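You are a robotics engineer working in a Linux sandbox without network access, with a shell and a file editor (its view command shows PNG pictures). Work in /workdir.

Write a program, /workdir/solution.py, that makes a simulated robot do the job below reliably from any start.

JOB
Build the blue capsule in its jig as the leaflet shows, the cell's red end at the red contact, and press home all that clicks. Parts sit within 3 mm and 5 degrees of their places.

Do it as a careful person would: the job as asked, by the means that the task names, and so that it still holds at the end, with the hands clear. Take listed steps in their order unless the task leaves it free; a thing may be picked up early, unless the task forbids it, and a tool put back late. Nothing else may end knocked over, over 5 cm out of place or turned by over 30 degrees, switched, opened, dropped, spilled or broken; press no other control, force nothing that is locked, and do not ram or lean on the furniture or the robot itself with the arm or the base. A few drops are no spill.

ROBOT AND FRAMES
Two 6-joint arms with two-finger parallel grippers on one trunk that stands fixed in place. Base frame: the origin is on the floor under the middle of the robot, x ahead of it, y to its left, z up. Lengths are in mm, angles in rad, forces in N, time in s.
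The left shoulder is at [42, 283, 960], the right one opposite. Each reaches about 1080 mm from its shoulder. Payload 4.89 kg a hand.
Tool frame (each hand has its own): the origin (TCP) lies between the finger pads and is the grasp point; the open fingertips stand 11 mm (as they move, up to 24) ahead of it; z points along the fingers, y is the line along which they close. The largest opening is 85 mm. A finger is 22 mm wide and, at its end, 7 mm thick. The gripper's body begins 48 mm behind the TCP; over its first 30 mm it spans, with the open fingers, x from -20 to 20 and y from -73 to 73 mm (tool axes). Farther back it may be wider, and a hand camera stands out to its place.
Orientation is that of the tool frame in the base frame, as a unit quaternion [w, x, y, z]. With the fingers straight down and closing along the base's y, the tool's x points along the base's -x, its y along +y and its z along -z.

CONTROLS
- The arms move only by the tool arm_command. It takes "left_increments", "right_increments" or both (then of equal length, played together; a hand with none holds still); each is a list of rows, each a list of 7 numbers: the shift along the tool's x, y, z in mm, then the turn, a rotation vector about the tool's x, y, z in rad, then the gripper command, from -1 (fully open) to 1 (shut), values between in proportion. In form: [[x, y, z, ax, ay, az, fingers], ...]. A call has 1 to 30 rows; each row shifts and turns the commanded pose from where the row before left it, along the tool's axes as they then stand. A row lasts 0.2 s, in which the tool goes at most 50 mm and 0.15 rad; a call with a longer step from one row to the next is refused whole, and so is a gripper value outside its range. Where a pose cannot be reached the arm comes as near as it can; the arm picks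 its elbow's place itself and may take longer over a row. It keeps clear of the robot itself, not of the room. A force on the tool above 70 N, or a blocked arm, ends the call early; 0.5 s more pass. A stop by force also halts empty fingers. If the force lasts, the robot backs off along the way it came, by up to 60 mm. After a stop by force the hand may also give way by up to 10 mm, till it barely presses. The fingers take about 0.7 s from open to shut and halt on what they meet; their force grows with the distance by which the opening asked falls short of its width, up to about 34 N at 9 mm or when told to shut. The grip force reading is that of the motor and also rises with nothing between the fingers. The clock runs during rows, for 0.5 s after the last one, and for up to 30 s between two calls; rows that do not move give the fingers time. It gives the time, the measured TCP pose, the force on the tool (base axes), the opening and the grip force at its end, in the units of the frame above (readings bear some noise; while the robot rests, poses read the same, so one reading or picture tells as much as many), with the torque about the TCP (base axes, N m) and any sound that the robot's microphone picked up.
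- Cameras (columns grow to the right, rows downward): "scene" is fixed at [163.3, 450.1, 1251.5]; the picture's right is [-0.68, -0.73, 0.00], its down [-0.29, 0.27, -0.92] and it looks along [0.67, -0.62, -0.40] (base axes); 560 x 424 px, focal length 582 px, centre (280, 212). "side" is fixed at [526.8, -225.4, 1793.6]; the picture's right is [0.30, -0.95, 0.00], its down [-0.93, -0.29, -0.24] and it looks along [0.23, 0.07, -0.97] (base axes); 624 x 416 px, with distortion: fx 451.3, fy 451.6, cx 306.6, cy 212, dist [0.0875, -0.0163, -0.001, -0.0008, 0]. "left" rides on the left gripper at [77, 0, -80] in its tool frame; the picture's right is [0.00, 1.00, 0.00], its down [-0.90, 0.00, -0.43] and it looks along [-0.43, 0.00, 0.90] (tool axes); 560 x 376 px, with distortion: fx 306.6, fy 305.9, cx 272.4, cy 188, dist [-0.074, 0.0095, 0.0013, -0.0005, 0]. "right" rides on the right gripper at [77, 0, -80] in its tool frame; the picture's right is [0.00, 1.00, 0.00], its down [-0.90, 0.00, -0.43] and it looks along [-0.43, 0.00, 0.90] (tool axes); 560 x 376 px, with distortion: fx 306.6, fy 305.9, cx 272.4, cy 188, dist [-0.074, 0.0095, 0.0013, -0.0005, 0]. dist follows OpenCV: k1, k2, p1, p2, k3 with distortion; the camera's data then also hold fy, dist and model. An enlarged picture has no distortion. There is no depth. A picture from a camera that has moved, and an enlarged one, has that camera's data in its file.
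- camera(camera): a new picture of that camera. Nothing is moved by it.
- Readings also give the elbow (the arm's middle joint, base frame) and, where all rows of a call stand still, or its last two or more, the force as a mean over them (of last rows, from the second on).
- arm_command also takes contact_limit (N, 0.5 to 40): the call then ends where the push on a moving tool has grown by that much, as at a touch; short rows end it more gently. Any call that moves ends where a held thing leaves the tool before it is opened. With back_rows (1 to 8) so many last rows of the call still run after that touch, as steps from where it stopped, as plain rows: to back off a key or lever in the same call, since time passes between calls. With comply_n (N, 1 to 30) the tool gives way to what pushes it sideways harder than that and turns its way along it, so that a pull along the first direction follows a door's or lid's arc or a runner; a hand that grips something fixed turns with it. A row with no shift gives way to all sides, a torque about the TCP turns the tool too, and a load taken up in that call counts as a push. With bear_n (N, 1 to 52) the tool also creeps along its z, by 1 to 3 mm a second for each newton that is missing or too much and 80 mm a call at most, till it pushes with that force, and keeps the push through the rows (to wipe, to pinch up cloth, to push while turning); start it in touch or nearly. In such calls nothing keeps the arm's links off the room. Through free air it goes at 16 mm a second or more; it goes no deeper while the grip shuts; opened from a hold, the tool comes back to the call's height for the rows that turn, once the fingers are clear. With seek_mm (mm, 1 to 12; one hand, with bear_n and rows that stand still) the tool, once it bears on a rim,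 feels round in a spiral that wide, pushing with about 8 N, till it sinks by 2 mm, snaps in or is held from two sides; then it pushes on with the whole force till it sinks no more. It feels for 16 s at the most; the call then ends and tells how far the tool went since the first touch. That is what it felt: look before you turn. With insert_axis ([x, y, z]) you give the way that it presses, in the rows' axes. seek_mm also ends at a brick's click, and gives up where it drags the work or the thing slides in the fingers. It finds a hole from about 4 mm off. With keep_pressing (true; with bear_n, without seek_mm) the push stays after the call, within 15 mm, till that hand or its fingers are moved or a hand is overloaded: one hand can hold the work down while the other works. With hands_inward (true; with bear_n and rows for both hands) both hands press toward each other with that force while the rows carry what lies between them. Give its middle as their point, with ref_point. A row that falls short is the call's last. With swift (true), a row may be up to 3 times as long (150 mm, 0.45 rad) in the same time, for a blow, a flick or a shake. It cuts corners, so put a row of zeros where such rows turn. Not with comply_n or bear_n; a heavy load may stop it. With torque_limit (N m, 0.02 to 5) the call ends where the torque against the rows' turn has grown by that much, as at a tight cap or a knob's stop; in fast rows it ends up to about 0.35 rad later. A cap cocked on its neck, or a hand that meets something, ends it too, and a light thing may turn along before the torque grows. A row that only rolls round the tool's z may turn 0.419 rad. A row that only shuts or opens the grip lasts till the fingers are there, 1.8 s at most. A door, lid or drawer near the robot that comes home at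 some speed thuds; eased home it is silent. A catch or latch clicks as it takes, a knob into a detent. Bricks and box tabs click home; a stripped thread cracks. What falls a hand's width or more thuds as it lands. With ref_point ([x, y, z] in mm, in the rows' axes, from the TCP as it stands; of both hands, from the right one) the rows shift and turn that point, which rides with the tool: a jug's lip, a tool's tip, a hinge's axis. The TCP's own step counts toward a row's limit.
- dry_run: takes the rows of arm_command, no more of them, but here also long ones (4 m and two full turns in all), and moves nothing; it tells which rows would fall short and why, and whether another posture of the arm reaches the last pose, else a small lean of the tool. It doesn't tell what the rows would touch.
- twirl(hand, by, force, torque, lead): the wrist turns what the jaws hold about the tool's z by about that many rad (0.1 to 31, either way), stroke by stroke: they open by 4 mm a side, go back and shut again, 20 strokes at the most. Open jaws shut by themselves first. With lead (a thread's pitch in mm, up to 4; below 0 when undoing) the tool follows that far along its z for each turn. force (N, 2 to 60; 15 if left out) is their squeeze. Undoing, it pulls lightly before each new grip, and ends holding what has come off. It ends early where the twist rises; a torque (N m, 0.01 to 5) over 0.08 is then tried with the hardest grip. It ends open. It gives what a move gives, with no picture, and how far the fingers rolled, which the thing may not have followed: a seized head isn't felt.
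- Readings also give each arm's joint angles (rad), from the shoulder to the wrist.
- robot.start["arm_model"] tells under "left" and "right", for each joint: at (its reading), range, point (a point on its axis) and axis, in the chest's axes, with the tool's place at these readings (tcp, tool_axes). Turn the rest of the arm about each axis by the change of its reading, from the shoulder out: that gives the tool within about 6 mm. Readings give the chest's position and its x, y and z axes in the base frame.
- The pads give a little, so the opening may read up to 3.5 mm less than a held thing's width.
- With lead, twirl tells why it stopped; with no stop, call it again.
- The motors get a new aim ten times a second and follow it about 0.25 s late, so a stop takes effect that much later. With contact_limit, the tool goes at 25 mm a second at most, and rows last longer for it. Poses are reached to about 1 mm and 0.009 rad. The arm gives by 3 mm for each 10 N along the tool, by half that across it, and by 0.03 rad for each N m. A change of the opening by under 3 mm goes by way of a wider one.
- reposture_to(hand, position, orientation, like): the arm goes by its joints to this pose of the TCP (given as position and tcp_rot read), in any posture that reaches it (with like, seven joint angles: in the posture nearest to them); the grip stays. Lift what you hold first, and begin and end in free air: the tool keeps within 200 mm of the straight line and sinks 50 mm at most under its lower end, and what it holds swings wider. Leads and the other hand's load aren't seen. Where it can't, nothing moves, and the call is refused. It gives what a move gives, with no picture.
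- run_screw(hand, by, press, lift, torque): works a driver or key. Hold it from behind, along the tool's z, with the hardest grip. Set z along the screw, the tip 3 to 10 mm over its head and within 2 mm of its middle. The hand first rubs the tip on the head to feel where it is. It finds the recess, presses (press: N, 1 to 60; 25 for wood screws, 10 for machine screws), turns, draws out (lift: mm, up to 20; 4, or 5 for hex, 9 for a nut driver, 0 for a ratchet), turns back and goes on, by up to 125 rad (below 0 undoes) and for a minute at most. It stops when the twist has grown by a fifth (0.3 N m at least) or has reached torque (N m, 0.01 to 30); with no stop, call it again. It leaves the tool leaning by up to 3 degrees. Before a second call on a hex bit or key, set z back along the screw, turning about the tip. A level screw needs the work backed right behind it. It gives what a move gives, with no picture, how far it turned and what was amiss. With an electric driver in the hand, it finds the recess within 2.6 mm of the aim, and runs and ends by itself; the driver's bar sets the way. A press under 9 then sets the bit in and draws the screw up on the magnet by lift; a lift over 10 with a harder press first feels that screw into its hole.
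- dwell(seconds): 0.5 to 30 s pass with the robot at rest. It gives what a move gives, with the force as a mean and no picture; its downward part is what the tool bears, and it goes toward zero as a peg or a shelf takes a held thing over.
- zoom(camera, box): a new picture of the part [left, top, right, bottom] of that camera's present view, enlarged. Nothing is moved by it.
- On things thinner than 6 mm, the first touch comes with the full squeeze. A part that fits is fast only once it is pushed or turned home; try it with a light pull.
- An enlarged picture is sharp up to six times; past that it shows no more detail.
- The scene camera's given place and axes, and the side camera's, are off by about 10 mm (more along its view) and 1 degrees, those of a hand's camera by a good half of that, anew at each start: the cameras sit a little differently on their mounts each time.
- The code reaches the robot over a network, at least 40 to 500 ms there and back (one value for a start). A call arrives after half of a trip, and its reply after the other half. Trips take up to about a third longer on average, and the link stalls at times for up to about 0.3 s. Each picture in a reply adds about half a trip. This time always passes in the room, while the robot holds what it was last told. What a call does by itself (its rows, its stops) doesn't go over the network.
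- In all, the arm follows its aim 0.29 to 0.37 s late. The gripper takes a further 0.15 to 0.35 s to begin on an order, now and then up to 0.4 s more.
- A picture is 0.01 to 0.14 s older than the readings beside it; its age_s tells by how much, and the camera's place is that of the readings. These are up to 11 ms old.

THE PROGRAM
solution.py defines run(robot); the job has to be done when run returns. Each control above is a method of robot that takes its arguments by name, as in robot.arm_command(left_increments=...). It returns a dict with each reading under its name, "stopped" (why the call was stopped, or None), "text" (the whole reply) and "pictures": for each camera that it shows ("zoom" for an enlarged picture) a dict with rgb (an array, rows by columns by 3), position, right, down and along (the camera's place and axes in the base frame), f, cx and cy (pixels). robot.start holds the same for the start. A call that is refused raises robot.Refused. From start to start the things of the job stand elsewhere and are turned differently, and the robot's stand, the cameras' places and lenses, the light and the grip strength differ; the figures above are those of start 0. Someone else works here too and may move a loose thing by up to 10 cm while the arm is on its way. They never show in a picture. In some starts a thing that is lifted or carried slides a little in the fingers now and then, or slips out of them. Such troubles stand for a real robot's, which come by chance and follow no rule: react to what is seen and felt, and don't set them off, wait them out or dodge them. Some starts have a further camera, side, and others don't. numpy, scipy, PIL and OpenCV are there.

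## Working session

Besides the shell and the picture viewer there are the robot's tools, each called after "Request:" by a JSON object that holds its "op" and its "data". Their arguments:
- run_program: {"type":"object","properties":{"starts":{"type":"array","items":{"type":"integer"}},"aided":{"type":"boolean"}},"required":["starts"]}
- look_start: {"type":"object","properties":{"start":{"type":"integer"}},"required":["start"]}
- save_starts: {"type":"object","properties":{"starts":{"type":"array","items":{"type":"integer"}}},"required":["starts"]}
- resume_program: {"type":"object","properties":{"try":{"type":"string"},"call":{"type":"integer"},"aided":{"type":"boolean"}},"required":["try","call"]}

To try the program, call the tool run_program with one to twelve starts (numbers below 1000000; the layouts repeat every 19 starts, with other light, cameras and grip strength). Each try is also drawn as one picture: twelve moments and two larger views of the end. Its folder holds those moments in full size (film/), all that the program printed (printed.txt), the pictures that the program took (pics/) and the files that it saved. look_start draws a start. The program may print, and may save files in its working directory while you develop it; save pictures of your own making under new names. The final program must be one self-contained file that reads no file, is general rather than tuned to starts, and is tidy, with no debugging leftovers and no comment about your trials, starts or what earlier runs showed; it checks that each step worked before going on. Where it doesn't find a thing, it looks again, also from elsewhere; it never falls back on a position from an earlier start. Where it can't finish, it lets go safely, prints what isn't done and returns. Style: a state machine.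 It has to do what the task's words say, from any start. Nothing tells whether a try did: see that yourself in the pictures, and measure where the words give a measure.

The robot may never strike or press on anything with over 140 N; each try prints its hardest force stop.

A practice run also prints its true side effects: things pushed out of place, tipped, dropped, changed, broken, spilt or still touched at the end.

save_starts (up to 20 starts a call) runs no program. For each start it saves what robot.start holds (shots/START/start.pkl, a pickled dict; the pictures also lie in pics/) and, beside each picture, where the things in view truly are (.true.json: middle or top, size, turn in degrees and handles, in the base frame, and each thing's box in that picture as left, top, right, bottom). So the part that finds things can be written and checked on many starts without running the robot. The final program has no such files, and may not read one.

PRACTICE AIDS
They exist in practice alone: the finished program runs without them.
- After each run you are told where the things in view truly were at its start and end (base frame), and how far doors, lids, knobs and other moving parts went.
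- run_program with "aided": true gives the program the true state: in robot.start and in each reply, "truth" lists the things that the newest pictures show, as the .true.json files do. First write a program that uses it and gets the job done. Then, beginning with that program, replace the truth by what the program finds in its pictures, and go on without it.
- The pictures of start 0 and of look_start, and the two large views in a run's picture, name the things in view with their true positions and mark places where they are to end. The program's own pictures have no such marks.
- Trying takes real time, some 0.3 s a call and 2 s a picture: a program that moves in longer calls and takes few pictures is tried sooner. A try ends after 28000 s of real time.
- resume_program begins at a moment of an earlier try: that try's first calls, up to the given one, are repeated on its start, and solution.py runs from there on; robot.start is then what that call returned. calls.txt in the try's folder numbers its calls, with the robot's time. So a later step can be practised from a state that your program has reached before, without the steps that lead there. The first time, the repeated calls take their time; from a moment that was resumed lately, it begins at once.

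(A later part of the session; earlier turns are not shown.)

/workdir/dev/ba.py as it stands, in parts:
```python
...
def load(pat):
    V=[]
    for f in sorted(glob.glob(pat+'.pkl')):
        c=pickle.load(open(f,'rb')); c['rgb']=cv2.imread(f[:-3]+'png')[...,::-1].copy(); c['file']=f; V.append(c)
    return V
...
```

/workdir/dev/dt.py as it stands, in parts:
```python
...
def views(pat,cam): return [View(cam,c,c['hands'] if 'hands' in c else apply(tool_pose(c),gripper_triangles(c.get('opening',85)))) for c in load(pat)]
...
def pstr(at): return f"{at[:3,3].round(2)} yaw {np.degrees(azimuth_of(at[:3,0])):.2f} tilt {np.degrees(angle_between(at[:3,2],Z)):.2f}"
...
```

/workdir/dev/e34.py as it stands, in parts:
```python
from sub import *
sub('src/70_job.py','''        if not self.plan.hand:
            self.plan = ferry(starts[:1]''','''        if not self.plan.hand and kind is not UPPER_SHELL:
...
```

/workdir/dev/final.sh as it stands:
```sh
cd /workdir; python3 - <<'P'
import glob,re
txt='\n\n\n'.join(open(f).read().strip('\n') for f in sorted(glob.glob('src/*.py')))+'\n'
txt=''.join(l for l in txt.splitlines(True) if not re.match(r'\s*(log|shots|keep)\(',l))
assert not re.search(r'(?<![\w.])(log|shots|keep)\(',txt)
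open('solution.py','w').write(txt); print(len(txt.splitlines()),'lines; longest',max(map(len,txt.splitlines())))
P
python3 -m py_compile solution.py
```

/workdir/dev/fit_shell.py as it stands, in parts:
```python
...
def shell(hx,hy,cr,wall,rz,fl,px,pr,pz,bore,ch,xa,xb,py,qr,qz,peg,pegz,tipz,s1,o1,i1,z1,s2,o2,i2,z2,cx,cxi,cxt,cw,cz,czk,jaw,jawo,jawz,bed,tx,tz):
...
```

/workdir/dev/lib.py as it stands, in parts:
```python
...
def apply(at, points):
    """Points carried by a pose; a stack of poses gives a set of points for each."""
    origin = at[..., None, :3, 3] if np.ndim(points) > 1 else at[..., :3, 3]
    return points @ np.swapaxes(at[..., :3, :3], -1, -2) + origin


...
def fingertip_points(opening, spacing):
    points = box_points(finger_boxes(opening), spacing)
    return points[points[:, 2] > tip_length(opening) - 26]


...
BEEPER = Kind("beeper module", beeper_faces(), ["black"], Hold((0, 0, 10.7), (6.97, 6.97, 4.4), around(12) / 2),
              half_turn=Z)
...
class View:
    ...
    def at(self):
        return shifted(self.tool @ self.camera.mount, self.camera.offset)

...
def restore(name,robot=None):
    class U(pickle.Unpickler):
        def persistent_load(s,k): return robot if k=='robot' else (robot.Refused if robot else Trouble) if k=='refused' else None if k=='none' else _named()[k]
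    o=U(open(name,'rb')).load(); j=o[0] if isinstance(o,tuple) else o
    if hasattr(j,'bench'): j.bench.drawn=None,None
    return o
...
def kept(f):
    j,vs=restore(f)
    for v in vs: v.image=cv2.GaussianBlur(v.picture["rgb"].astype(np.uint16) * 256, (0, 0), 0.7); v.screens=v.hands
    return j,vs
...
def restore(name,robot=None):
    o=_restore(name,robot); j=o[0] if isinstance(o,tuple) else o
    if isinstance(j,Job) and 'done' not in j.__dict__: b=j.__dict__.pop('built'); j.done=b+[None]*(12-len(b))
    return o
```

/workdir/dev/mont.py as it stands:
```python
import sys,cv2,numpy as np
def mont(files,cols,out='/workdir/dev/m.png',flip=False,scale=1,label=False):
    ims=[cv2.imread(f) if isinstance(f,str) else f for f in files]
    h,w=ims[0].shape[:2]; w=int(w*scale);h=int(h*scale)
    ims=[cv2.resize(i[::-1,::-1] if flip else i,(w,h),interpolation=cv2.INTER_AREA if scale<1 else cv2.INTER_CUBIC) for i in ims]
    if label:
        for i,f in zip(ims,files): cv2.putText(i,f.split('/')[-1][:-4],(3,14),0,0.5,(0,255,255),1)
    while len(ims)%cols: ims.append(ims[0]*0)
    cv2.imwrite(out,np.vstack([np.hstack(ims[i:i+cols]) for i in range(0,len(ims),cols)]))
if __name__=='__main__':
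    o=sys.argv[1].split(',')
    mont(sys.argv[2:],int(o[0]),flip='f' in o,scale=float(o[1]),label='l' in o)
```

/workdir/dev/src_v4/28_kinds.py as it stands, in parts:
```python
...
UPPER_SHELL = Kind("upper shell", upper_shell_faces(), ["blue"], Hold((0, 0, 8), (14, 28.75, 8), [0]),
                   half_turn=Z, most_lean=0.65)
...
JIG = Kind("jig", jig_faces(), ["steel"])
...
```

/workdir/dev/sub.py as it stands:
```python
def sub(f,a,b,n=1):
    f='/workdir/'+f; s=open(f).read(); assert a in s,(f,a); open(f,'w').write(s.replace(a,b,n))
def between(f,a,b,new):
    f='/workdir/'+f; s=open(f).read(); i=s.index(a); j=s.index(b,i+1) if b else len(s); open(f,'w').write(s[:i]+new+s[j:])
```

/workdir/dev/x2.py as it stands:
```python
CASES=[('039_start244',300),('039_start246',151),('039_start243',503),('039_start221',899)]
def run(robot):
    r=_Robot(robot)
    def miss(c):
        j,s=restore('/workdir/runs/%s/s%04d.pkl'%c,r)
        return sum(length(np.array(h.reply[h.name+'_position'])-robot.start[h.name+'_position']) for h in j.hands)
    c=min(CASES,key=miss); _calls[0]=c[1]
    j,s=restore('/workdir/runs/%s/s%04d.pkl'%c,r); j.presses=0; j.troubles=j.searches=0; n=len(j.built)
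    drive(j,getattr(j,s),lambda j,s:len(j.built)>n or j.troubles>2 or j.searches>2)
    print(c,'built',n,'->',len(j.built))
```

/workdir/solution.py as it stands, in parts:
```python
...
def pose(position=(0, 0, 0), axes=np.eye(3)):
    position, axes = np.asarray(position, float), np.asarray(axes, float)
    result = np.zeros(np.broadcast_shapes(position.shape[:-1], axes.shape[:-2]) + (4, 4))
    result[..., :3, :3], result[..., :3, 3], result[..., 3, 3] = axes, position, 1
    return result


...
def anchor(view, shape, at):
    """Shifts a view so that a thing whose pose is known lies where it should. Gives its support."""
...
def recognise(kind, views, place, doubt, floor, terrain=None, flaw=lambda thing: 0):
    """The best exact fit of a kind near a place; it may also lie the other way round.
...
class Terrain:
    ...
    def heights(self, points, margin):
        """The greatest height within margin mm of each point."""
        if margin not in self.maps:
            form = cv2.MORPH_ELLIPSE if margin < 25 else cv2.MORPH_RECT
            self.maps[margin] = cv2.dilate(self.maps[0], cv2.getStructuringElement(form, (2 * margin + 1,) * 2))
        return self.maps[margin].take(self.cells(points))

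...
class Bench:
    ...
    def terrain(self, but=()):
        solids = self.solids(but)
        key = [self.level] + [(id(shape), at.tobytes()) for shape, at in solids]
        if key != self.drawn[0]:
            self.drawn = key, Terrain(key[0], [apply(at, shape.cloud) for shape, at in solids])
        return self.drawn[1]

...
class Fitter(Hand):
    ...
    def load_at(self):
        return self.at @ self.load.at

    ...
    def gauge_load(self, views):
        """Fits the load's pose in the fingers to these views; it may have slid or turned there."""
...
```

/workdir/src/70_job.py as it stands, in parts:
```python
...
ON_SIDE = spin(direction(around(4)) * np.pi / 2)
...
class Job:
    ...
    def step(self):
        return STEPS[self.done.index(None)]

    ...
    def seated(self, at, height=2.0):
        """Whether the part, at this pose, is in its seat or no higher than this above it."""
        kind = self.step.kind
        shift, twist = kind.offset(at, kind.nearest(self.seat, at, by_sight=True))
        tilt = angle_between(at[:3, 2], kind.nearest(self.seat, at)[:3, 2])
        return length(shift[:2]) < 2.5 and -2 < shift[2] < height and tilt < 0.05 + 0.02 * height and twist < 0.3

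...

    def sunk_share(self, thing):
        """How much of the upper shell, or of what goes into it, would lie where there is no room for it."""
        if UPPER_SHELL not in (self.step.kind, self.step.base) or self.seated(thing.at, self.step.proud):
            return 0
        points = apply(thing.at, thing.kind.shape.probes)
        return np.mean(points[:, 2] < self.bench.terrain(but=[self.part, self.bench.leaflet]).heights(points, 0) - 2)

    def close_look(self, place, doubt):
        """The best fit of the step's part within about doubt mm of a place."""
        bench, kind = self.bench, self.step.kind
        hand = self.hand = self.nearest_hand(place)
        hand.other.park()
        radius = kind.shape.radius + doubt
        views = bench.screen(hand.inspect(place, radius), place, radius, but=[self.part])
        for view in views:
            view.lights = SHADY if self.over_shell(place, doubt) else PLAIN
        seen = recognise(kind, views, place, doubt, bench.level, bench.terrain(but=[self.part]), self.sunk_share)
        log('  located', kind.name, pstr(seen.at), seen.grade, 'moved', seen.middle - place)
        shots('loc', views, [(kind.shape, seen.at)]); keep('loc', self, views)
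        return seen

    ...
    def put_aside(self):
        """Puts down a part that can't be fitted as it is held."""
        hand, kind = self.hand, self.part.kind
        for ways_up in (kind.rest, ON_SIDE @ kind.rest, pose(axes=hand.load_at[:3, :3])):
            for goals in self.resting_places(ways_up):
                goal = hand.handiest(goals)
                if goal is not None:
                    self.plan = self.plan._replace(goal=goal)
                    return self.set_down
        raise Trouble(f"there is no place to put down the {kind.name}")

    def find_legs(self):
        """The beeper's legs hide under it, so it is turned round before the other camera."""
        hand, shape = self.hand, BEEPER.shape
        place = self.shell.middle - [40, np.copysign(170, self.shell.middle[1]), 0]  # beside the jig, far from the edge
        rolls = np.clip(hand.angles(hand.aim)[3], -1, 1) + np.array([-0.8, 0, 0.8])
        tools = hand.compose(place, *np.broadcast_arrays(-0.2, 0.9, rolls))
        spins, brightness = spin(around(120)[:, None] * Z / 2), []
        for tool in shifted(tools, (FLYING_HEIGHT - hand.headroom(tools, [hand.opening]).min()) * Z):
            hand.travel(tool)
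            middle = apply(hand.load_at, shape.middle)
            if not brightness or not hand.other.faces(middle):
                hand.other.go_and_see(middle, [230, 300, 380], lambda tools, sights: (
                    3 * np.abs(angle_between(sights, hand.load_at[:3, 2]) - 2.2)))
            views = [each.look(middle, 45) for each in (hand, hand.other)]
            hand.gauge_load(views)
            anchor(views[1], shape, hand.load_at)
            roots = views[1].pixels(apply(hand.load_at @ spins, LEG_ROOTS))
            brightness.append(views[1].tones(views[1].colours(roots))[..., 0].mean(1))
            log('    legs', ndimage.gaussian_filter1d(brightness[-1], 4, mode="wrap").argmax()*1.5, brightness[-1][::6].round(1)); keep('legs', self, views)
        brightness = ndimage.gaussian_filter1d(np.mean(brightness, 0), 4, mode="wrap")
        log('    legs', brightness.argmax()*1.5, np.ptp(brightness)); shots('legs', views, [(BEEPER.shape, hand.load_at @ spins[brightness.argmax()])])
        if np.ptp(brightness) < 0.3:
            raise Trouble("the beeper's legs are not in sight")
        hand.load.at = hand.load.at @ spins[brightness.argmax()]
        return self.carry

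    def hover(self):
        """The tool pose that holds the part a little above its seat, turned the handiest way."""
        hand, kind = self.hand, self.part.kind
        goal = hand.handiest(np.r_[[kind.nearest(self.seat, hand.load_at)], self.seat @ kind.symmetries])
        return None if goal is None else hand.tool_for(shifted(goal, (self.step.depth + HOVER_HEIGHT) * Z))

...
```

```bash
cd /workdir; cp dev/clean_v3.py solution.py; awk '/STATE locate 6/{f=1} f{print} /STATE locate 9/{exit}' runs/039_start221/log.txt | grep -v "creep\|hover support" | cut -c1-190 | head -150
```

```text
[385] STATE locate 6 cpu 38 clock 618.10
[392]   located beeper module [ 967.3 -321.4  739.6] yaw 47.4 tilt 0.0 0.93 moved [ 0.62  0.15 -0.35]
[392] STATE choose_grasp 6 cpu 39 clock 634.10
[392]   plan 4.63 best 3.84 right w 13.94 tilt 0.01 tip [-5.8   1.55  8.9 ] 
[392] STATE pick 6 cpu 42 clock 634.10
[399]   took 13.90 13.94
[399] STATE begin_fitting 6 cpu 42 clock 650.00
[399] STATE find_legs 6 cpu 42 clock 650.00
[400] DROP beeper module 11 18 [-11.52 131.33  74.84]
[401] TROUBLE test drop
[401] STATE recover 6 cpu 43 clock 655.40
[402] STATE look_again 6 cpu 43 clock 656.40
[408]   located beeper module [843.2  29.1 741.8] yaw 162.2 tilt 38.2 0.36 moved [-1.3  53.46  0.55]
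[408] STATE search 6 cpu 43 clock 666.30
[422]   stock kitting block [836. 120. 748.] 0.92; kitting block [ 786. -391.  749.] 0.87; upper shell [ 987. -426.  751.] 0.99; radio module [756. 223. 749.] 0.64; push pin [ 719. -180.  75
[422] STATE next_step 6 cpu 46 clock 672.60
[422] STATE locate 6 cpu 46 clock 672.60
[428]   located beeper module [887.8 -39.  742.2] yaw 13.1 tilt 0.2 0.87 moved [0.31 0.53 0.41]
[428] STATE choose_grasp 6 cpu 47 clock 684.70
[428]   plan 5.25 best 3.84 right w 13.94 tilt 11.11 tip [ 5.82  1.56 11.18] 
[428] STATE pick 6 cpu 47 clock 684.70
[435]   took 14.00 13.94
[435] STATE begin_fitting 6 cpu 47 clock 699.10
[435] STATE find_legs 6 cpu 48 clock 699.10
[439]       searched 0.77 (([-1.79,  0.51, -5.1 ]), (3.140860633344424))
[439]     in hand 0.77 (([-1.79,  0.51, -5.1 ]), (3.140860633344424))
[439]     legs 145.50 [-1.1 -1.3 -1.5 -1.6 -1.7 -1.7 -1.8 -1.8 -1.8 -1.8 -1.7 -1.5 -1.3 -1.1 -0.9 -0.8 -0.7 -0.8 -0.8 -0.9]
[442]     in hand 0.72 (([ 0.49, -0.32, -0.39]), (0.00798649531890069))
[442]     legs 69.00 [-1.5 -1.4 -1.3 -1.3 -1.3 -1.2 -1.2 -1.2 -1.2 -1.2 -1.2 -1.2 -1.3 -1.3 -1.4 -1.5 -1.6 -1.7 -1.6 -1.6]
[445]     in hand 0.74 (([ 0.03, -0.14, -0.12]), (0.010167513331049639))
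[445]     legs 97.50 [-1.5 -1.4 -1.2 -1.1 -1.  -1.  -0.9 -0.9 -0.8 -0.8 -0.8 -0.8 -0.8 -0.9 -1.  -1.1 -1.3 -1.4 -1.6 -1.6]
[445]     legs 118.50 0.27
[445] TROUBLE the beeper's legs are not in sight
[445] STATE recover 6 cpu 48 clock 712.00
[446] STATE begin_fitting 6 cpu 48 clock 713.40
[446] STATE find_legs 6 cpu 48 clock 713.40
[450]       searched 0.28 (([-5.33,  1.01,  8.68]), (1.7006960499552661))
[450]     in hand 0.70 (([-0.15,  0.23, -0.24]), (0.029602023888520707))
[450]     legs 46.50 [-1.  -1.  -1.  -1.  -0.9 -0.9 -0.9 -0.9 -1.  -1.  -1.1 -1.2 -1.5 -1.7 -1.3 -1.2 -1.1 -1.  -1.  -1. ]
[453]       searched 0.67 (([ 1.35, -0.31,  5.57]), (3.0939879388114546))
[453]     in hand 0.66 (([ 0.28, -0.16,  0.03]), (0.024892515466945653))
[453]     legs 159.00 [-1.  -1.  -1.  -1.  -1.1 -1.2 -1.2 -1.2 -1.2 -1.2 -1.2 -1.1 -1.  -1.  -1.  -1.  -1.  -1.  -1.  -1. ]
[456]       searched 0.73 (([ 0.03, -0.06,  0.46]), (0.0659223511474036))
[456]     in hand 0.73 (([ 0.03, -0.06,  0.46]), (0.0659223511474036))
[456]     legs 70.50 [-1.5 -1.9 -1.9 -1.9 -1.8 -1.1 -1.1 -0.6 -0.5 -0.8 -1.1 -1.2 -1.2 -1.2 -1.1 -1.  -0.9 -1.  -1.3 -1.3]
[456]     legs 69.00 0.38
[456] STATE carry 6 cpu 49 clock 725.80
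[456] SPIN 18.01
[456] STATE put_aside 6 cpu 49 clock 725.80
[456] TROUBLE there is no place to put down the beeper module
[456] STATE recover 6 cpu 49 clock 725.80
[457] STATE put_aside 6 cpu 49 clock 727.40
[457] TROUBLE there is no place to put down the beeper module
[457] STATE recover 6 cpu 49 clock 727.40
[458] STATE begin_fitting 6 cpu 49 clock 728.50
[458] STATE find_legs 6 cpu 49 clock 728.50
[462]     in hand 0.71 (([-0.33, -0.39,  0.2 ]), (0.09223347268263611))
[462]     legs 144.00 [-0.7 -0.9 -0.8 -0.9 -0.9 -0.9 -0.9 -0.9 -0.9 -1.  -1.  -0.9 -0.9 -0.5 -0.5 -0.5 -0.5 -0.5 -0.5 -0.5]
[467]       searched 0.75 (([1.55, 0.19, 4.87]), (3.0957754375969735))
[467]     in hand 0.75 (([1.55, 0.19, 4.87]), (3.0957754375969735))
[467]     legs 52.50 [-1.1 -1.1 -1.  -1.  -1.  -0.9 -0.9 -1.  -1.  -1.  -1.1 -1.1 -1.2 -1.2 -1.2 -1.2 -1.2 -1.2 -1.2 -1.2]
[470]       searched 0.73 (([-1.05, -0.  ,  0.8 ]), (0.005090319542597674))
[470]     in hand 0.69 (([-1.07, -0.01,  0.82]), (0.008862041925770555))
[470]     legs 93.00 [-1.3 -1.3 -1.3 -1.2 -1.2 -1.2 -1.1 -1.1 -1.1 -1.1 -1.1 -1.1 -1.1 -1.1 -1.1 -1.2 -1.2 -1.2 -1.2 -1.3]
[470]     legs 127.50 0.12
[470] TROUBLE the beeper's legs are not in sight
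[470] STATE recover 6 cpu 50 clock 748.90
[471] STATE begin_fitting 6 cpu 50 clock 750.40
[471] STATE find_legs 6 cpu 50 clock 750.40
[475]     in hand 0.71 (([ 0.82,  0.01, -0.37]), (0.016185142471907662))
[475]     legs 4.50 [-1.4 -1.4 -1.4 -1.5 -1.6 -1.5 -1.5 -1.5 -1.5 -1.5 -1.6 -1.6 -1.6 -1.6 -1.6 -1.6 -1.6 -1.6 -1.4 -1.4]
[478]       searched 0.82 (([-1.59, -0.32, -5.49]), (3.1297074475112083))
[478]     in hand 0.82 (([-1.59, -0.32, -5.49]), (3.1297074475112083))
[478]     legs 112.50 [-0.9 -0.9 -1.  -1.  -1.  -1.  -1.  -1.  -1.  -0.9 -0.9 -0.9 -0.8 -0.8 -0.8 -0.9 -0.8 -0.8 -0.8 -0.8]
[481]     in hand 0.83 (([-0.12,  0.18,  0.03]), (0.014716466850264363))
[481]     legs 117.00 [-1.1 -1.2 -1.1 -1.1 -1.  -1.  -0.9 -0.9 -0.9 -0.9 -0.9 -0.9 -0.9 -0.9 -0.9 -0.9 -1.  -1.  -1.1 -1.1]
[481]     legs 112.50 0.11
[481] TROUBLE the beeper's legs are not in sight
[481] STATE recover 6 cpu 50 clock 764.60
[482] STATE put_aside 6 cpu 50 clock 766.00
[482] TROUBLE there is no place to put down the beeper module
[482] STATE recover 6 cpu 50 clock 766.00
[483] STATE begin_fitting 6 cpu 50 clock 767.00
[483] STATE find_legs 6 cpu 50 clock 767.00
[487]       searched 0.74 (([ 0.19, -0.34,  0.87]), (1.5255335648607427))
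[487]     in hand 0.74 (([ 0.19, -0.34,  0.87]), (1.5255335648607427))
[487]     legs 27.00 [-2.  -1.7 -1.3 -1.3 -1.3 -1.4 -1.4 -1.5 -1.5 -1.5 -1.5 -1.4 -1.4 -1.3 -1.3 -1.3 -1.8 -2.1 -2.1 -2.1]
[490]       searched 0.72 (([1.46, 0.56, 4.17]), (1.5985636720599652))
[490]     in hand 0.72 (([1.46, 0.56, 4.17]), (1.5985636720599652))
[490]     legs 54.00 [-1.2 -1.2 -1.1 -1.1 -1.1 -1.  -1.  -1.  -1.  -1.1 -1.1 -1.1 -1.1 -1.2 -1.2 -1.2 -1.2 -1.2 -1.2 -1.2]
[493]     in hand 0.72 (([-0.6 , -0.35,  0.96]), (0.021843551075480576))
[493]     legs 111.00 [-1.1 -1.1 -1.2 -1.2 -1.2 -1.1 -1.1 -1.1 -1.1 -1.1 -1.  -1.  -1.  -1.  -1.  -1.1 -1.1 -1.1 -1.1 -1.1]
[493]     legs 118.50 0.33
[493] STATE carry 6 cpu 51 clock 781.00
[496] STATE align 6 cpu 51 clock 792.50
[498]     board 0.82 (([-0.34,  0.36, -0.01]), (0.0024808894835547674))
[498]     in hand 0.76 (([ 0.01,  0.54, -0.18]), (0.0030517260006366347))
[499] STATE plug 6 cpu 51 clock 794.40
[503]    reply {'contact_limit': 6} stopped in row 17 (right hand)
[503]     lower 6 [ 0.34 -0.17  0.28] F [-0.2  0.4  0.6]
[503] STATE push_home 6 cpu 51 clock 802.30
[504]    reply {'contact_limit': 6} stopped in row 5 (right hand)
[504]     lower 6 [ 0.44 -0.07  0.38] F [0.3 0.4 2. ]
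[505]    reply {'contact_limit': 10.799999999999999} stopped in row 7 (right hand)
[505]     lower 10.80 [0.74 0.13 0.28] F [-0.3  0.3  1.7]
[506]     lower 18 [ 1.17  0.37 -0.02] F [-3.  -1.  16.9]
[508] STATE press_home 6 cpu 51 clock 812.90
[510]    reply {'contact_limit': 24} stopped in row 12 (right hand)
[510]     press 24 5.32 F [0.5 0.1 4.7]
[511] STATE check 6 cpu 51 clock 819.50
[513]   seated? 0.85 (([ 1.54, -0.15,  0.14]), (0.04322166765419666)) True
[513] STATE tick_off 6 cpu 51 clock 819.50
[513] STATE next_step 7 cpu 51 clock 819.50
[513] STATE locate 7 cpu 51 clock 819.50
[520]   located radio module [757.3 221.8 739.7] yaw 166.8 tilt 0.8 0.84 moved [ 1.23 -1.39 -0.8 ]
[520] STATE choose_grasp 7 cpu 52 clock 832.20
[520]   plan 2.16 best 3.00 left w 19.60 tilt 0.83 tip [-0.   -6.    4.75] FERRY [740.  -90.  739.4] yaw 67.5 tilt 0.0
[520] STATE pick 7 cpu 54 clock 832.20
[527]   took 19.90 19.60
[527] STATE set_down 7 cpu 54 clock 844.50
[529]    reply {'contact_limit': 3} stopped in row 10 (left hand)
[529]     lower 3 [-0.37 -0.15  0.44] F [-0.3  0.1  0.4]
[531] STATE locate 7 cpu 54 clock 855.10
[538]   located radio module [739.4 -90.1 739.9] yaw 67.9 tilt 0.6 0.90 moved [-0.22 -0.02  0.04]
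[538] STATE choose_grasp 7 cpu 55 clock 870.50
[538]   plan 3.05 best 3.00 right w 14.60 tilt 0.64 tip [ 0.   -0.    9.15] 
[538] STATE pick 7 cpu 55 clock 870.50
[545]   took 14.90 14.60
[545] STATE begin_fitting 7 cpu 55 clock 883.60
[545] STATE carry 7 cpu 55 clock 883.60
[546] DROP radio module 6 23 [-71.94  42.31  40.98]
[547] TROUBLE test drop
[547] STATE recover 7 cpu 56 clock 888.00
[548] STATE look_again 7 cpu 56 clock 888.90
[554]   located radio module [764.6 -97.9 739.8] yaw 31.8 tilt 0.3 0.85 moved [-20.34   4.47   0.61]
[554] STATE choose_grasp 7 cpu 56 clock 897.00
[554]   plan 3.03 best 3.00 right w 14.60 tilt 0.29 tip [ 0.   -0.    9.15] 
[554] STATE pick 7 cpu 57 clock 897.00
[561]   took 15.00 14.60
[561] STATE begin_fitting 7 cpu 57 clock 910.70
[561] STATE carry 7 cpu 57 clock 910.70
[563] STATE align 7 cpu 57 clock 922.10
[565]     board 0.77 (([0.69, 0.02, 0.02]), (0.00889229554867079))
[565]     in hand 0.89 (([-0.93, -0.07,  0.07]), (0.01336049442105694))
[566] STATE plug 7 cpu 57 clock 923.80
[570]    reply {'contact_limit': 6} stopped in row 13 (right hand)
[570]     lower 6 [ 0.47 -0.23  3.09] F [ 0.1 -0.6  0.4]
[570] STATE push_home 7 cpu 57 clock 930.70
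[571]    reply {'contact_limit': 6} stopped in row 5 (right hand)
[571]     lower 6 [ 0.17 -0.03  2.49] F [ 0.6 -0.1 -0.4]
```

```bash
cd /workdir; cat src/35_recognise.py; grep -n -A12 "def jig_faces\|def beeper_faces" src/25_models.py; grep -n -A14 "def legs_astray" src/*.py; ls runs/039_start221/k04[2-5]* ; echo; for f in runs/03[24579]*/log.txt; do awk -v f=$f '/STATE (insert|plug) /{heard=0; ins=1} /heard:.*(snap|click)/{heard=1} /STATE tick_off (0|6|7|8|9|10|11) /{ if(!heard) print f,$1,$4,ins; ins=0; heard=0}' $f; done
```

```text
# ------------------------------------------------------------------------- recognising

LEAST_GRADE, SURE_GRADE = 0.25, 0.7


class Thing:
    """Something of a known kind at a pose; the grade tells how well the pictures bear it out."""

    def __init__(self, kind, at, grade=1.0):
        self.kind, self.at, self.grade = kind, at, grade

    @property
    def middle(self):
        return apply(self.at, self.kind.shape.middle)

    @property
    def lowest(self):
        return apply(self.at, self.kind.shape.corners)[:, 2].min()


def guesses(kind, views, place, doubt, floor, keep=10):
    """Rough fits of a kind near a place, all different and the best first."""
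    patches = [Patch(view, place, kind.shape.radius + doubt + 4) for view in views]
    things = []
    for at, score in zip(*search(kind.shape, patches, kind.turns, place, doubt, floor, keep)):
        if not any(kind.alike(at, thing.at, 2.5, 0.3) for thing in things):
            things.append(Thing(kind, at, score))
    return things


def fitted(kind, views, at, reaches=(2, 1.2, 0.7, 0.4), **options):
    at, support = refine(kind.shape, views, at, reaches, **options)
    return Thing(kind, at, support * colour_fit(kind, views, at))


def recognise(kind, views, place, doubt, floor, terrain=None, flaw=lambda thing: 0):
    """The best exact fit of a kind near a place; it may also lie the other way round.

    A thing neither sinks into the floor nor floats over the terrain, and a block stands flat.
    The flaw is what else tells against a fit.
    """
    def fit(at):
        reaches = (6, 4, 2, 1.2, 0.7, 0.4)[2 * (kind.shape.radius < 60):]
        if kind in BLOCKS:
            at = pose([*at[:2, 3], floor], swing(at[:3, 2], Z) @ at[:3, :3])
            return fitted(kind, views, at, reaches, least_share=0.7, loose=(20, 20, 0.3, 0.001, 0.001, 1))
        thing = fitted(kind, views, at, reaches, least_share=0.7)
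        upside_down = kind.nearest(thing.at, pose())[2, 2] < -0.7
        gap = terrain.headroom(apply(thing.at, kind.shape.points), 2) if terrain else 0
        thing.grade -= 0.1 * max(floor - 2.5 - thing.lowest, 0) + 0.02 * max(gap - 6, 0) + 0.06 * upside_down
        thing.grade -= flaw(thing)
        return thing

    rough = guesses(kind, views, place, doubt, floor)
    if terrain and rough[0].grade < 0.3 - 0.1 * (views[0].lights == SHADY):
        return Thing(kind, rough[0].at, 0.0)
    rough = [thing for thing in rough if thing.grade > 0.8 * rough[0].grade]
    best = best_of(fit(thing.at) for thing in rough[:3])
    if best.grade < 0.55 < rough[0].grade:
        best = best_of([best] + [fit(thing.at) for thing in rough[3:]])
    if best.grade < LEAST_GRADE or kind not in PARTS:
        return best
    return best_of([best] + [fit(best.at @ flip) for flip in kind.flips[:1 if kind.turned else 3]])


def legs_astray(view, at):
    """Whether a view from the side shows the beeper's legs elsewhere than this pose has them."""
    anchor(view, BEEPER.shape, at)
    evidence = []
    for spun in at @ spin(around(36)[:, None] * Z / 2):
        trace = Trace(BEEPER.shape, view, spun, 1500)
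        trace.weight = trace.weight * (trace.points[:, 2] < LEG_ROOTS[:, 2].max())
        if trace.weight.any():
            trace.match(spun, 0.5)
        evidence.append((trace.support() - 0.4) * trace.weight.sum() if trace.weight.any() else 0)
    return max(evidence) > max(evidence[-1], *evidence[:2]) + 3


def best_of(things):
    return max(things, key=lambda thing: thing.grade)
39:def jig_faces():
40-    faces = box("steel", 0, 0, 124, 54, -8, 0)
41-    for end in (-1, 1):
42-        faces += box("white", end * 104.2, 0, 3.9, 12, 0, 17)
43-        for side in (-1, 1):
44-            faces += box("white", end * 62, side * 33.2, 11, 3.9, 0, 17)
45-            faces += lathe("steel", [(0, 4.5), (3, 3)], end * 116, side * 46)
46-    return faces
47-
48-
49-def upper_shell_faces():
50-    fillet = [(16 + 10 * np.sin(a), 10 - 10 * np.cos(a)) for a in np.linspace(0, np.pi / 2, 5)]
51-    faces = loft("blue", capsule_rings([(20, 4), (16, 2), (0, 2), (0, 0)] + fillet))
--
70:def beeper_faces():
71-    leg = [(0, 0.3), (1.5, 0.76), (5.8, 0.76)]
72-    return (lathe("black", [(5.8, 6.67), (6.1, 6.97), (15, 6.97), (15.6, 6.37)])
73-            + patch("steel", 0, 0, 15.6, 1.27) + lathe("steel", leg, -3) + lathe("steel", leg, 3))
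74-
75-
76-def cell_faces():
77-    return (lathe("green", [(0, 8.35), (0.6, 8.95), (53.4, 8.95, "red"), (64.2, 8.95, "green"), (64.8, 8.35)])
78-            + patch("steel", 0, 0, 64.8, 4))
79-
80-
81-def sensor_faces():
82-    return lathe("brass", [(0, 9.95), (1, 10.95), (33, 10.95), (34, 9.95)]) + patch("gloss black", 0, 0, 34, 7.05)
src/35_recognise.py:66:def legs_astray(view, at):
src/35_recognise.py-67-    """Whether a view from the side shows the beeper's legs elsewhere than this pose has them."""
src/35_recognise.py-68-    anchor(view, BEEPER.shape, at)
src/35_recognise.py-69-    evidence = []
src/35_recognise.py-70-    for spun in at @ spin(around(36)[:, None] * Z / 2):
src/35_recognise.py-71-        trace = Trace(BEEPER.shape, view, spun, 1500)
src/35_recognise.py-72-        trace.weight = trace.weight * (trace.points[:, 2] < LEG_ROOTS[:, 2].max())
src/35_recognise.py-73-        if trace.weight.any():
src/35_recognise.py-74-            trace.match(spun, 0.5)
src/35_recognise.py-75-        evidence.append((trace.support() - 0.4) * trace.weight.sum() if trace.weight.any() else 0)
src/35_recognise.py-76-    return max(evidence) > max(evidence[-1], *evidence[:2]) + 3
src/35_recognise.py-77-
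src/35_recognise.py-78-
src/35_recognise.py-79-def best_of(things):
src/35_recognise.py-80-    return max(things, key=lambda thing: thing.grade)
runs/039_start221/k0422_pan.pkl
runs/039_start221/k0428_loc.pkl
runs/039_start221/k0439_legs.pkl
runs/039_start221/k0442_legs.pkl
runs/039_start221/k0445_legs.pkl
runs/039_start221/k0450_legs.pkl
runs/039_start221/k0453_legs.pkl
runs/039_start221/k0456_legs.pkl

runs/035_start197/log.txt [774] 11 1
runs/039_start221/log.txt [513] 6 1
```

```bash
cd /workdir; export OMP_NUM_THREADS=1; cat > dev/t56.py <<'E'
from dt import *
lib.log=lambda *a: print(*a)
for n in (456,457,482):
    j,st=restore(f'runs/039_start221/s{n:04d}.pkl'); h=j.hand
    print(n,st,pstr(h.load_at),'tool',pstr(h.at),'tips',apply(h.at,fingertip_points(h.opening,3.3))[:,2].min(),'lowest',apply(h.load_at,BEEPER.shape.corners)[:,2].min())
j,vs=kept('runs/039_start221/k0428_loc.pkl')
print(j.shell.at[:3,3],j.bench.level)
E
python3 dev/t56.py; awk '/STATE locate 11/{f=1} f{print}' runs/035_start197/log.txt | grep -v "hover support" | cut -c1-150 | tail -42; python3 dev/mont.py "1,0.7" runs/039_start221/v0428_loc.jpg
```

```text
456 recover [814.76  37.6  815.8 ] yaw 10.43 tilt 120.75 tool [816.25  24.16 820.82] yaw 127.06 tilt 127.66 tips 793.3864942830859 lowest 802.1408203882895
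457 recover [814.68  37.81 816.01] yaw 10.36 tilt 120.74 tool [816.15  24.36 821.02] yaw 127.13 tilt 127.63 tips 793.5718494821052 lowest 802.3455198109393
482 recover [816.36  37.38 812.48] yaw -168.06 tilt 116.28 tool [816.65  24.36 818.22] yaw 92.20 tilt 127.52 tips 794.3918257957486 lowest 799.5771255583514
[ 856.362 -145.402  747.415] 739.4149454790422
[723] STATE locate 11 cpu 101 clock 1368.70
[730]   located rubber bung [ 810.  -400.6  740.1] yaw 34.6 tilt 0.5 0.96 moved [-0.14  0.31 -0.37]
[730] STATE choose_grasp 11 cpu 101 clock 1382.40
[730]   plan 4.94 best 4.31 right w 18.94 tilt 0.46 tip [ 5.2 -3.   8.4] 
[730] STATE pick 11 cpu 102 clock 1382.40
[737]   took 18.60 18.94
[737] STATE begin_fitting 11 cpu 102 clock 1396.60
[737] STATE carry 11 cpu 102 clock 1396.60
[738] DROP rubber bung 12 16 [ 2.98 -1.09 72.65]
[739] TROUBLE test drop
[739] STATE recover 11 cpu 102 clock 1402.70
[740] STATE look_again 11 cpu 102 clock 1403.90
[746]   located rubber bung [ 810.8 -126.4  794.6] yaw -46.6 tilt 0.3 0.79 moved [ -0.98 -29.46  -6.26]
[746] STATE choose_grasp 11 cpu 103 clock 1412.20
[746]   plan 4.31 best 4.31 right w 18.94 tilt 0.32 tip [-0.   0.   8.4] 
[746] STATE pick 11 cpu 103 clock 1412.20
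[753]   took 19.30 18.94
[753] STATE begin_fitting 11 cpu 103 clock 1425.60
[753] STATE carry 11 cpu 103 clock 1425.60
[755] STATE align 11 cpu 103 clock 1432.10
[757]       searched 0.24 (([-0.59, -1.2 , -5.45]), (1.1014598975256253))
[757]     in hand 0.66 (([-0.38, -0.23, -1.45]), (0.022934519294367205))
[758] STATE insert 11 cpu 104 clock 1434.60
[762]       creep [808.54 -96.43   1.33] [0.7 0.  0.4]
[763]       creep [810.04 -96.53   0.43] [0.1 0.3 0.7]
[764]       creep [810.54 -95.53  -1.77] [ 0.5 -0.5  0.6]
[764] STATE push_home 11 cpu 104 clock 1443.80
[765]     lower 14 [1.73 0.07 0.5 ] F [ 2.   0.8 13.7]
[766]    reply {'contact_limit': 15.0} stopped in row 9 (right hand)
[766]     lower 15.00 [ 1.78 -0.    0.5 ] F [1.4 0.9 2.7]
[767]     lower 25 [ 1.3  -0.83  0.5 ] F [-3.3  0.9 24.4]
[769] STATE press_home 11 cpu 104 clock 1458.30
[771]    reply {'contact_limit': 31} stopped in row 14 (right hand)
[771]     press 31 4.74 F [-1.9 -0.4  2.5]
[772] STATE check 11 cpu 104 clock 1465.70
[774]   seated? 0.81 (([ 1.91, -0.12,  0.02]), (0.0024942386400874485)) True
[774] STATE tick_off 11 cpu 104 clock 1465.70
[774] STATE next_step 12 cpu 104 clock 1465.70
[774] STATE finish 12 cpu 104 clock 1465.70
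[776] END 12
```

View /workdir/dev/m.png

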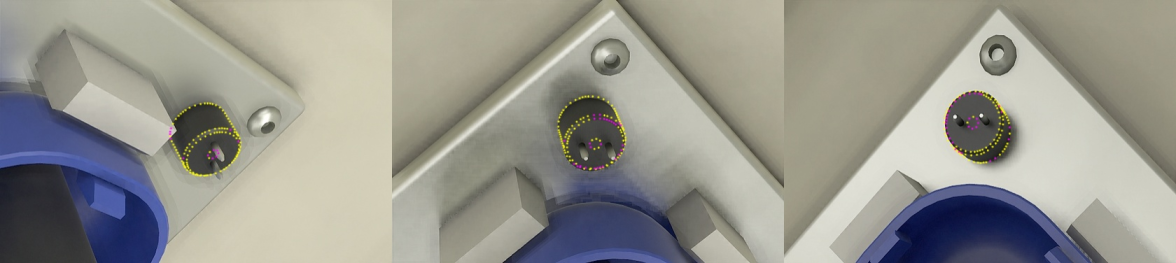

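```bash
cd /workdir; export OMP_NUM_THREADS=1; grep -a -E "\]     legs [0-9.]+ [0-9.]+$" runs/0{29,32,34,35,37,39}*/log.txt | awk '{print $4,$1}' | sort -n | awk 'NR<16||NR%10==0' | tr '\n' ';'; echo
cat > dev/e35.py <<'E'
from sub import *
between('src/70_job.py','    def sunk_share(','    def close_look(','''    def sunk_share(self, thing):
        """How much of a part would lie where there is no room for it. All but the jig may be hollow at first."""
        if self.seated(thing.at, self.step.proud):
            return 0
        bench, points = self.bench, apply(thing.at, thing.kind.shape.probes)
        closing = UPPER_SHELL in (self.step.kind, self.step.base)
        hollow = [self.part] if closing else [other for other in bench.things if other.kind is not JIG]
        return np.mean(points[:, 2] < bench.terrain(but=[*hollow, bench.leaflet]).heights(points, 0) - 2)

''')
sub('src/70_job.py','''        for ways_up in (kind.rest, ON_SIDE @ kind.rest, pose(axes=hand.load_at[:3, :3])):
''','''        as_taken, as_held = pose(axes=np.array([self.plan.pick @ hand.load.at, hand.load_at])[:, :3, :3])
        for ways_up in (kind.rest, ON_SIDE @ kind.rest, as_taken, as_held):
''')
sub('src/70_job.py','''            hand.gauge_load(views)
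            anchor(views[1], shape, hand.load_at)
''','''            hand.gauge_load(views)
            if self.hover() is None:
                return self.put_aside
            anchor(views[1], shape, hand.load_at)
''')
E
cd dev; python3 e35.py; cd ..; bash dev/build.sh dev/harness.py dev/x2.py; cp dev/clean_v3.py solution.py
cat > dev/t56.py <<'E'
from dt import *
lib.log=lambda *a: print(*a)
for n in (456,457,482):
    j,st=restore(f'runs/039_start221/s{n:04d}.pkl'); h=j.hand
    try: print(j.put_aside().__name__, pstr(j.plan.goal))
    except Trouble as e: print(e)
j,vs=kept('runs/039_start221/k0428_loc.pkl')
def fl(t):
    s=j.sunk_share(t); print('  ',pstr(t.at),round(t.grade,2),s); return s
s=recognise(BEEPER,vs,j.part.middle,14,j.bench.level,j.bench.terrain(but=[j.part]),fl); print(pstr(s.at),s.grade)
E
python3 dev/t56.py; grep -n -B2 -A10 "def flips\|self.flips" src/28_kinds.py | head -50; grep -n "probes" src/20_shapes.py
```

```text
0.11 runs/039_start221/log.txt:[481];0.12 runs/039_start221/log.txt:[470];0.22 runs/035_start198/log.txt:[408];0.27 runs/039_start221/log.txt:[445];0.33 runs/039_start221/log.txt:[493];0.38 runs/039_start221/log.txt:[456];0.46 runs/035_start198/log.txt:[397];0.74 runs/039_start241/log.txt:[676];0.77 runs/037_start225/log.txt:[476];0.82 runs/034_start185/log.txt:[695];0.84 runs/032_start159/log.txt:[306];0.94 runs/029_start148/log.txt:[373];0.95 runs/037_start225/log.txt:[492];0.97 runs/029_start151/log.txt:[544];1.01 runs/029_start141/log.txt:[447];1.08 runs/035_start198/log.txt:[511];1.16 runs/032_start154/log.txt:[340];1.23 runs/035_start201/log.txt:[473];1.30 runs/039_start220/log.txt:[475];
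set_down [739.97 -89.5  755.39] yaw 36.39 tilt 176.35
set_down [739.97 -89.5  755.39] yaw 36.39 tilt 176.35
set_down [740.06 -90.01 755.06] yaw -150.96 tilt 179.57
   [887.79 -38.93 742.25] yaw 36.02 tilt 0.09 0.84 0.14333333333333334
   [887.77 -38.94 742.24] yaw 8.80 tilt 0.20 0.85 0.17
   [887.78 -38.96 763.37] yaw 132.96 tilt 179.76 0.8 0.0
   [887.78 -38.98 742.25] yaw 136.47 tilt 0.19 0.84 0.165
   [887.76 -38.97 742.25] yaw -42.77 tilt 0.22 0.83 0.17166666666666666
   [887.84 -38.91 763.37] yaw -45.18 tilt 179.76 0.8 0.0
[887.78 -38.96 763.37] yaw 132.96 tilt 179.76 0.8002786260487589
21-        self.shape = Shape(faces)
22-        pivot = pivot or (hold.centre if hold else self.shape.middle)
23:        self.flips = pose(pivot) @ spin(np.pi * np.eye(3)) @ inverse(pose(pivot))
24:        self.twins = np.array([pose()] + ([] if half_turn is None else [self.flips[np.argmax(half_turn)]]))
25-        spins = spin(around(24 if turned else 1)[:, None] * Z)
26-        self.symmetries = (self.twins[:, None] @ spins).reshape(-1, 4, 4)
27-
28-    def nearest(self, at, other, by_sight=False):
29-        """Of the poses that are, or only look, just like this one, that which is turned most like the other."""
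30-        twins = at @ self.twins
31-        if self.turned or by_sight and self.round:
32-            twins = np.array([pose(twin[:3, 3], swing(other[:3, 2], twin[:3, 2]) @ other[:3, :3])
33-                              for twin in twins])
34-        return twins[np.argmax((twins[:, :3, :3] * other[:3, :3]).sum((1, 2)))]
105:        self.probes = np.r_[self.points[:300], thinned(self.edge_points, 300)]
```

```bash
cd /workdir; export OMP_NUM_THREADS=1; grep -a -E "in hand.*\((2|3)\.[0-9]+\)\)" runs/0{29,32,34,35,37,39}*/log.txt | cut -c1-150; grep -a -E "^\[(3[89][0-9]|40[0-9])\]" runs/035_start198/log.txt | cut -c1-130 | head -40
cat > dev/e36.py <<'E'
from sub import *
sub('src/70_job.py','''            if self.hover() is None:
                return self.put_aside
            anchor(views[1]''','''            if hand.load.at[2, 2] > 0:  # held upside down
                return self.put_aside
            anchor(views[1]''')
sub('src/70_job.py','np.ptp(brightness) < 0.3:','np.ptp(brightness) < 0.45:')
E
cd dev; python3 e36.py; cd ..
```

```text
runs/035_start195/log.txt:[1017]     in hand 0.79 (([-0.57,  0.25, -5.73]), (3.131026996356331))
runs/035_start198/log.txt:[391]     in hand 0.81 (([-0.01,  0.23, -5.39]), (3.1086406706126923))
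runs/035_start198/log.txt:[408]     in hand 0.79 (([-0.11, -0.08,  5.79]), (3.0991380456342057))
runs/035_start198/log.txt:[922]     in hand 0.77 (([ 0.21, -0.65, -6.09]), (3.1307813855255278))
runs/039_start221/log.txt:[439]     in hand 0.77 (([-1.79,  0.51, -5.1 ]), (3.140860633344424))
runs/039_start221/log.txt:[467]     in hand 0.75 (([1.55, 0.19, 4.87]), (3.0957754375969735))
runs/039_start221/log.txt:[478]     in hand 0.82 (([-1.59, -0.32, -5.49]), (3.1297074475112083))
[382]   hover support 0.93
[387]   took 13.90 13.94
[387] STATE begin_fitting 6 cpu 66 clock 711.10
[387] STATE find_legs 6 cpu 66 clock 711.10
[391]       searched 0.81 (([-0.01,  0.23, -5.39]), (3.1086406706126923))
[391]     in hand 0.81 (([-0.01,  0.23, -5.39]), (3.1086406706126923))
[391]     legs 123.00 [-1.  -1.1 -1.1 -1.1 -1.1 -1.1 -1.1 -1.1 -1.  -0.9 -0.8 -0.8 -0.8 -0.8 -0.7 -0.8 -0.9 -0.9 -0.9 -1. ]
[394]     in hand 0.72 (([-0.5 , -0.35, -0.28]), (0.06373726853533229))
[394]     legs 105.00 [-1.3 -1.3 -1.2 -1.2 -1.2 -1.2 -1.1 -1.1 -1.  -0.9 -0.9 -0.8 -0.8 -0.8 -0.9 -1.  -1.1 -1.2 -1.3 -1.3]
[397]     in hand 0.71 (([ 0.41, -0.1 , -0.02]), (0.01895635617954252))
[397]     legs 130.50 [-1.  -1.1 -1.2 -1.3 -1.3 -1.3 -1.3 -1.2 -1.1 -1.  -0.9 -0.8 -0.7 -0.6 -0.6 -0.6 -0.6 -0.7 -0.8 -0.9]
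[397]     legs 120.00 0.46
[397] STATE carry 6 cpu 66 clock 724.50
[397] STATE put_aside 6 cpu 66 clock 724.50
[397] TROUBLE there is no place to put down the beeper module
[397] STATE recover 6 cpu 66 clock 724.50
[398] STATE begin_fitting 6 cpu 66 clock 726.20
[398] STATE find_legs 6 cpu 66 clock 726.20
[402]       searched 0.67 (([-0.18,  0.46,  5.51]), (3.0966710829068225))
[402]     in hand 0.65 (([-0.2 ,  0.33, -0.38]), (0.1306096369984597))
[402]     legs 142.50 [-1.2 -1.4 -1.5 -1.7 -1.8 -1.8 -1.7 -1.7 -1.6 -1.3 -1.1 -1.1 -1.1 -1.1 -1.1 -1.1 -1.1 -1.1 -1.1 -1.1]
[405]       searched 0.68 (([-1.96, -0.79,  3.63]), (1.8458659180095773))
[405]     in hand 0.69 (([ 0.28, -0.31,  0.06]), (0.06080715110320159))
[405]     legs 39.00 [-0.6 -0.6 -0.6 -0.5 -0.4 -0.4 -0.6 -0.6 -0.6 -0.6 -0.6 -0.6 -0.6 -0.6 -0.7 -0.7 -0.6 -0.6 -0.6 -0.6]
[408]       searched 0.79 (([-0.11, -0.08,  5.79]), (3.0991380456342057))
[408]     in hand 0.79 (([-0.11, -0.08,  5.79]), (3.0991380456342057))
[408]     legs 144.00 [-1.2 -1.2 -1.2 -1.2 -1.3 -1.3 -1.3 -1.3 -1.3 -1.3 -1.3 -1.3 -1.2 -1.2 -1.2 -1.2 -1.2 -1.2 -1.2 -1.2]
[408]     legs 168.00 0.22
[408] TROUBLE the beeper's legs are not in sight
[408] STATE recover 6 cpu 67 clock 741.00
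[409] STATE put_aside 6 cpu 67 clock 742.90
[409] STATE set_down 6 cpu 67 clock 742.90
```

```bash
cd /workdir; export OMP_NUM_THREADS=1; sed -i 's/np.ptp(brightness) < 0.45:/np.ptp(brightness) < 0.5:/' src/70_job.py; bash dev/final.sh; cp solution.py dev/clean_v5.py; rm -rf dev/src_v5; cp -r src dev/src_v5
```

```text
2441 lines; longest 120
```

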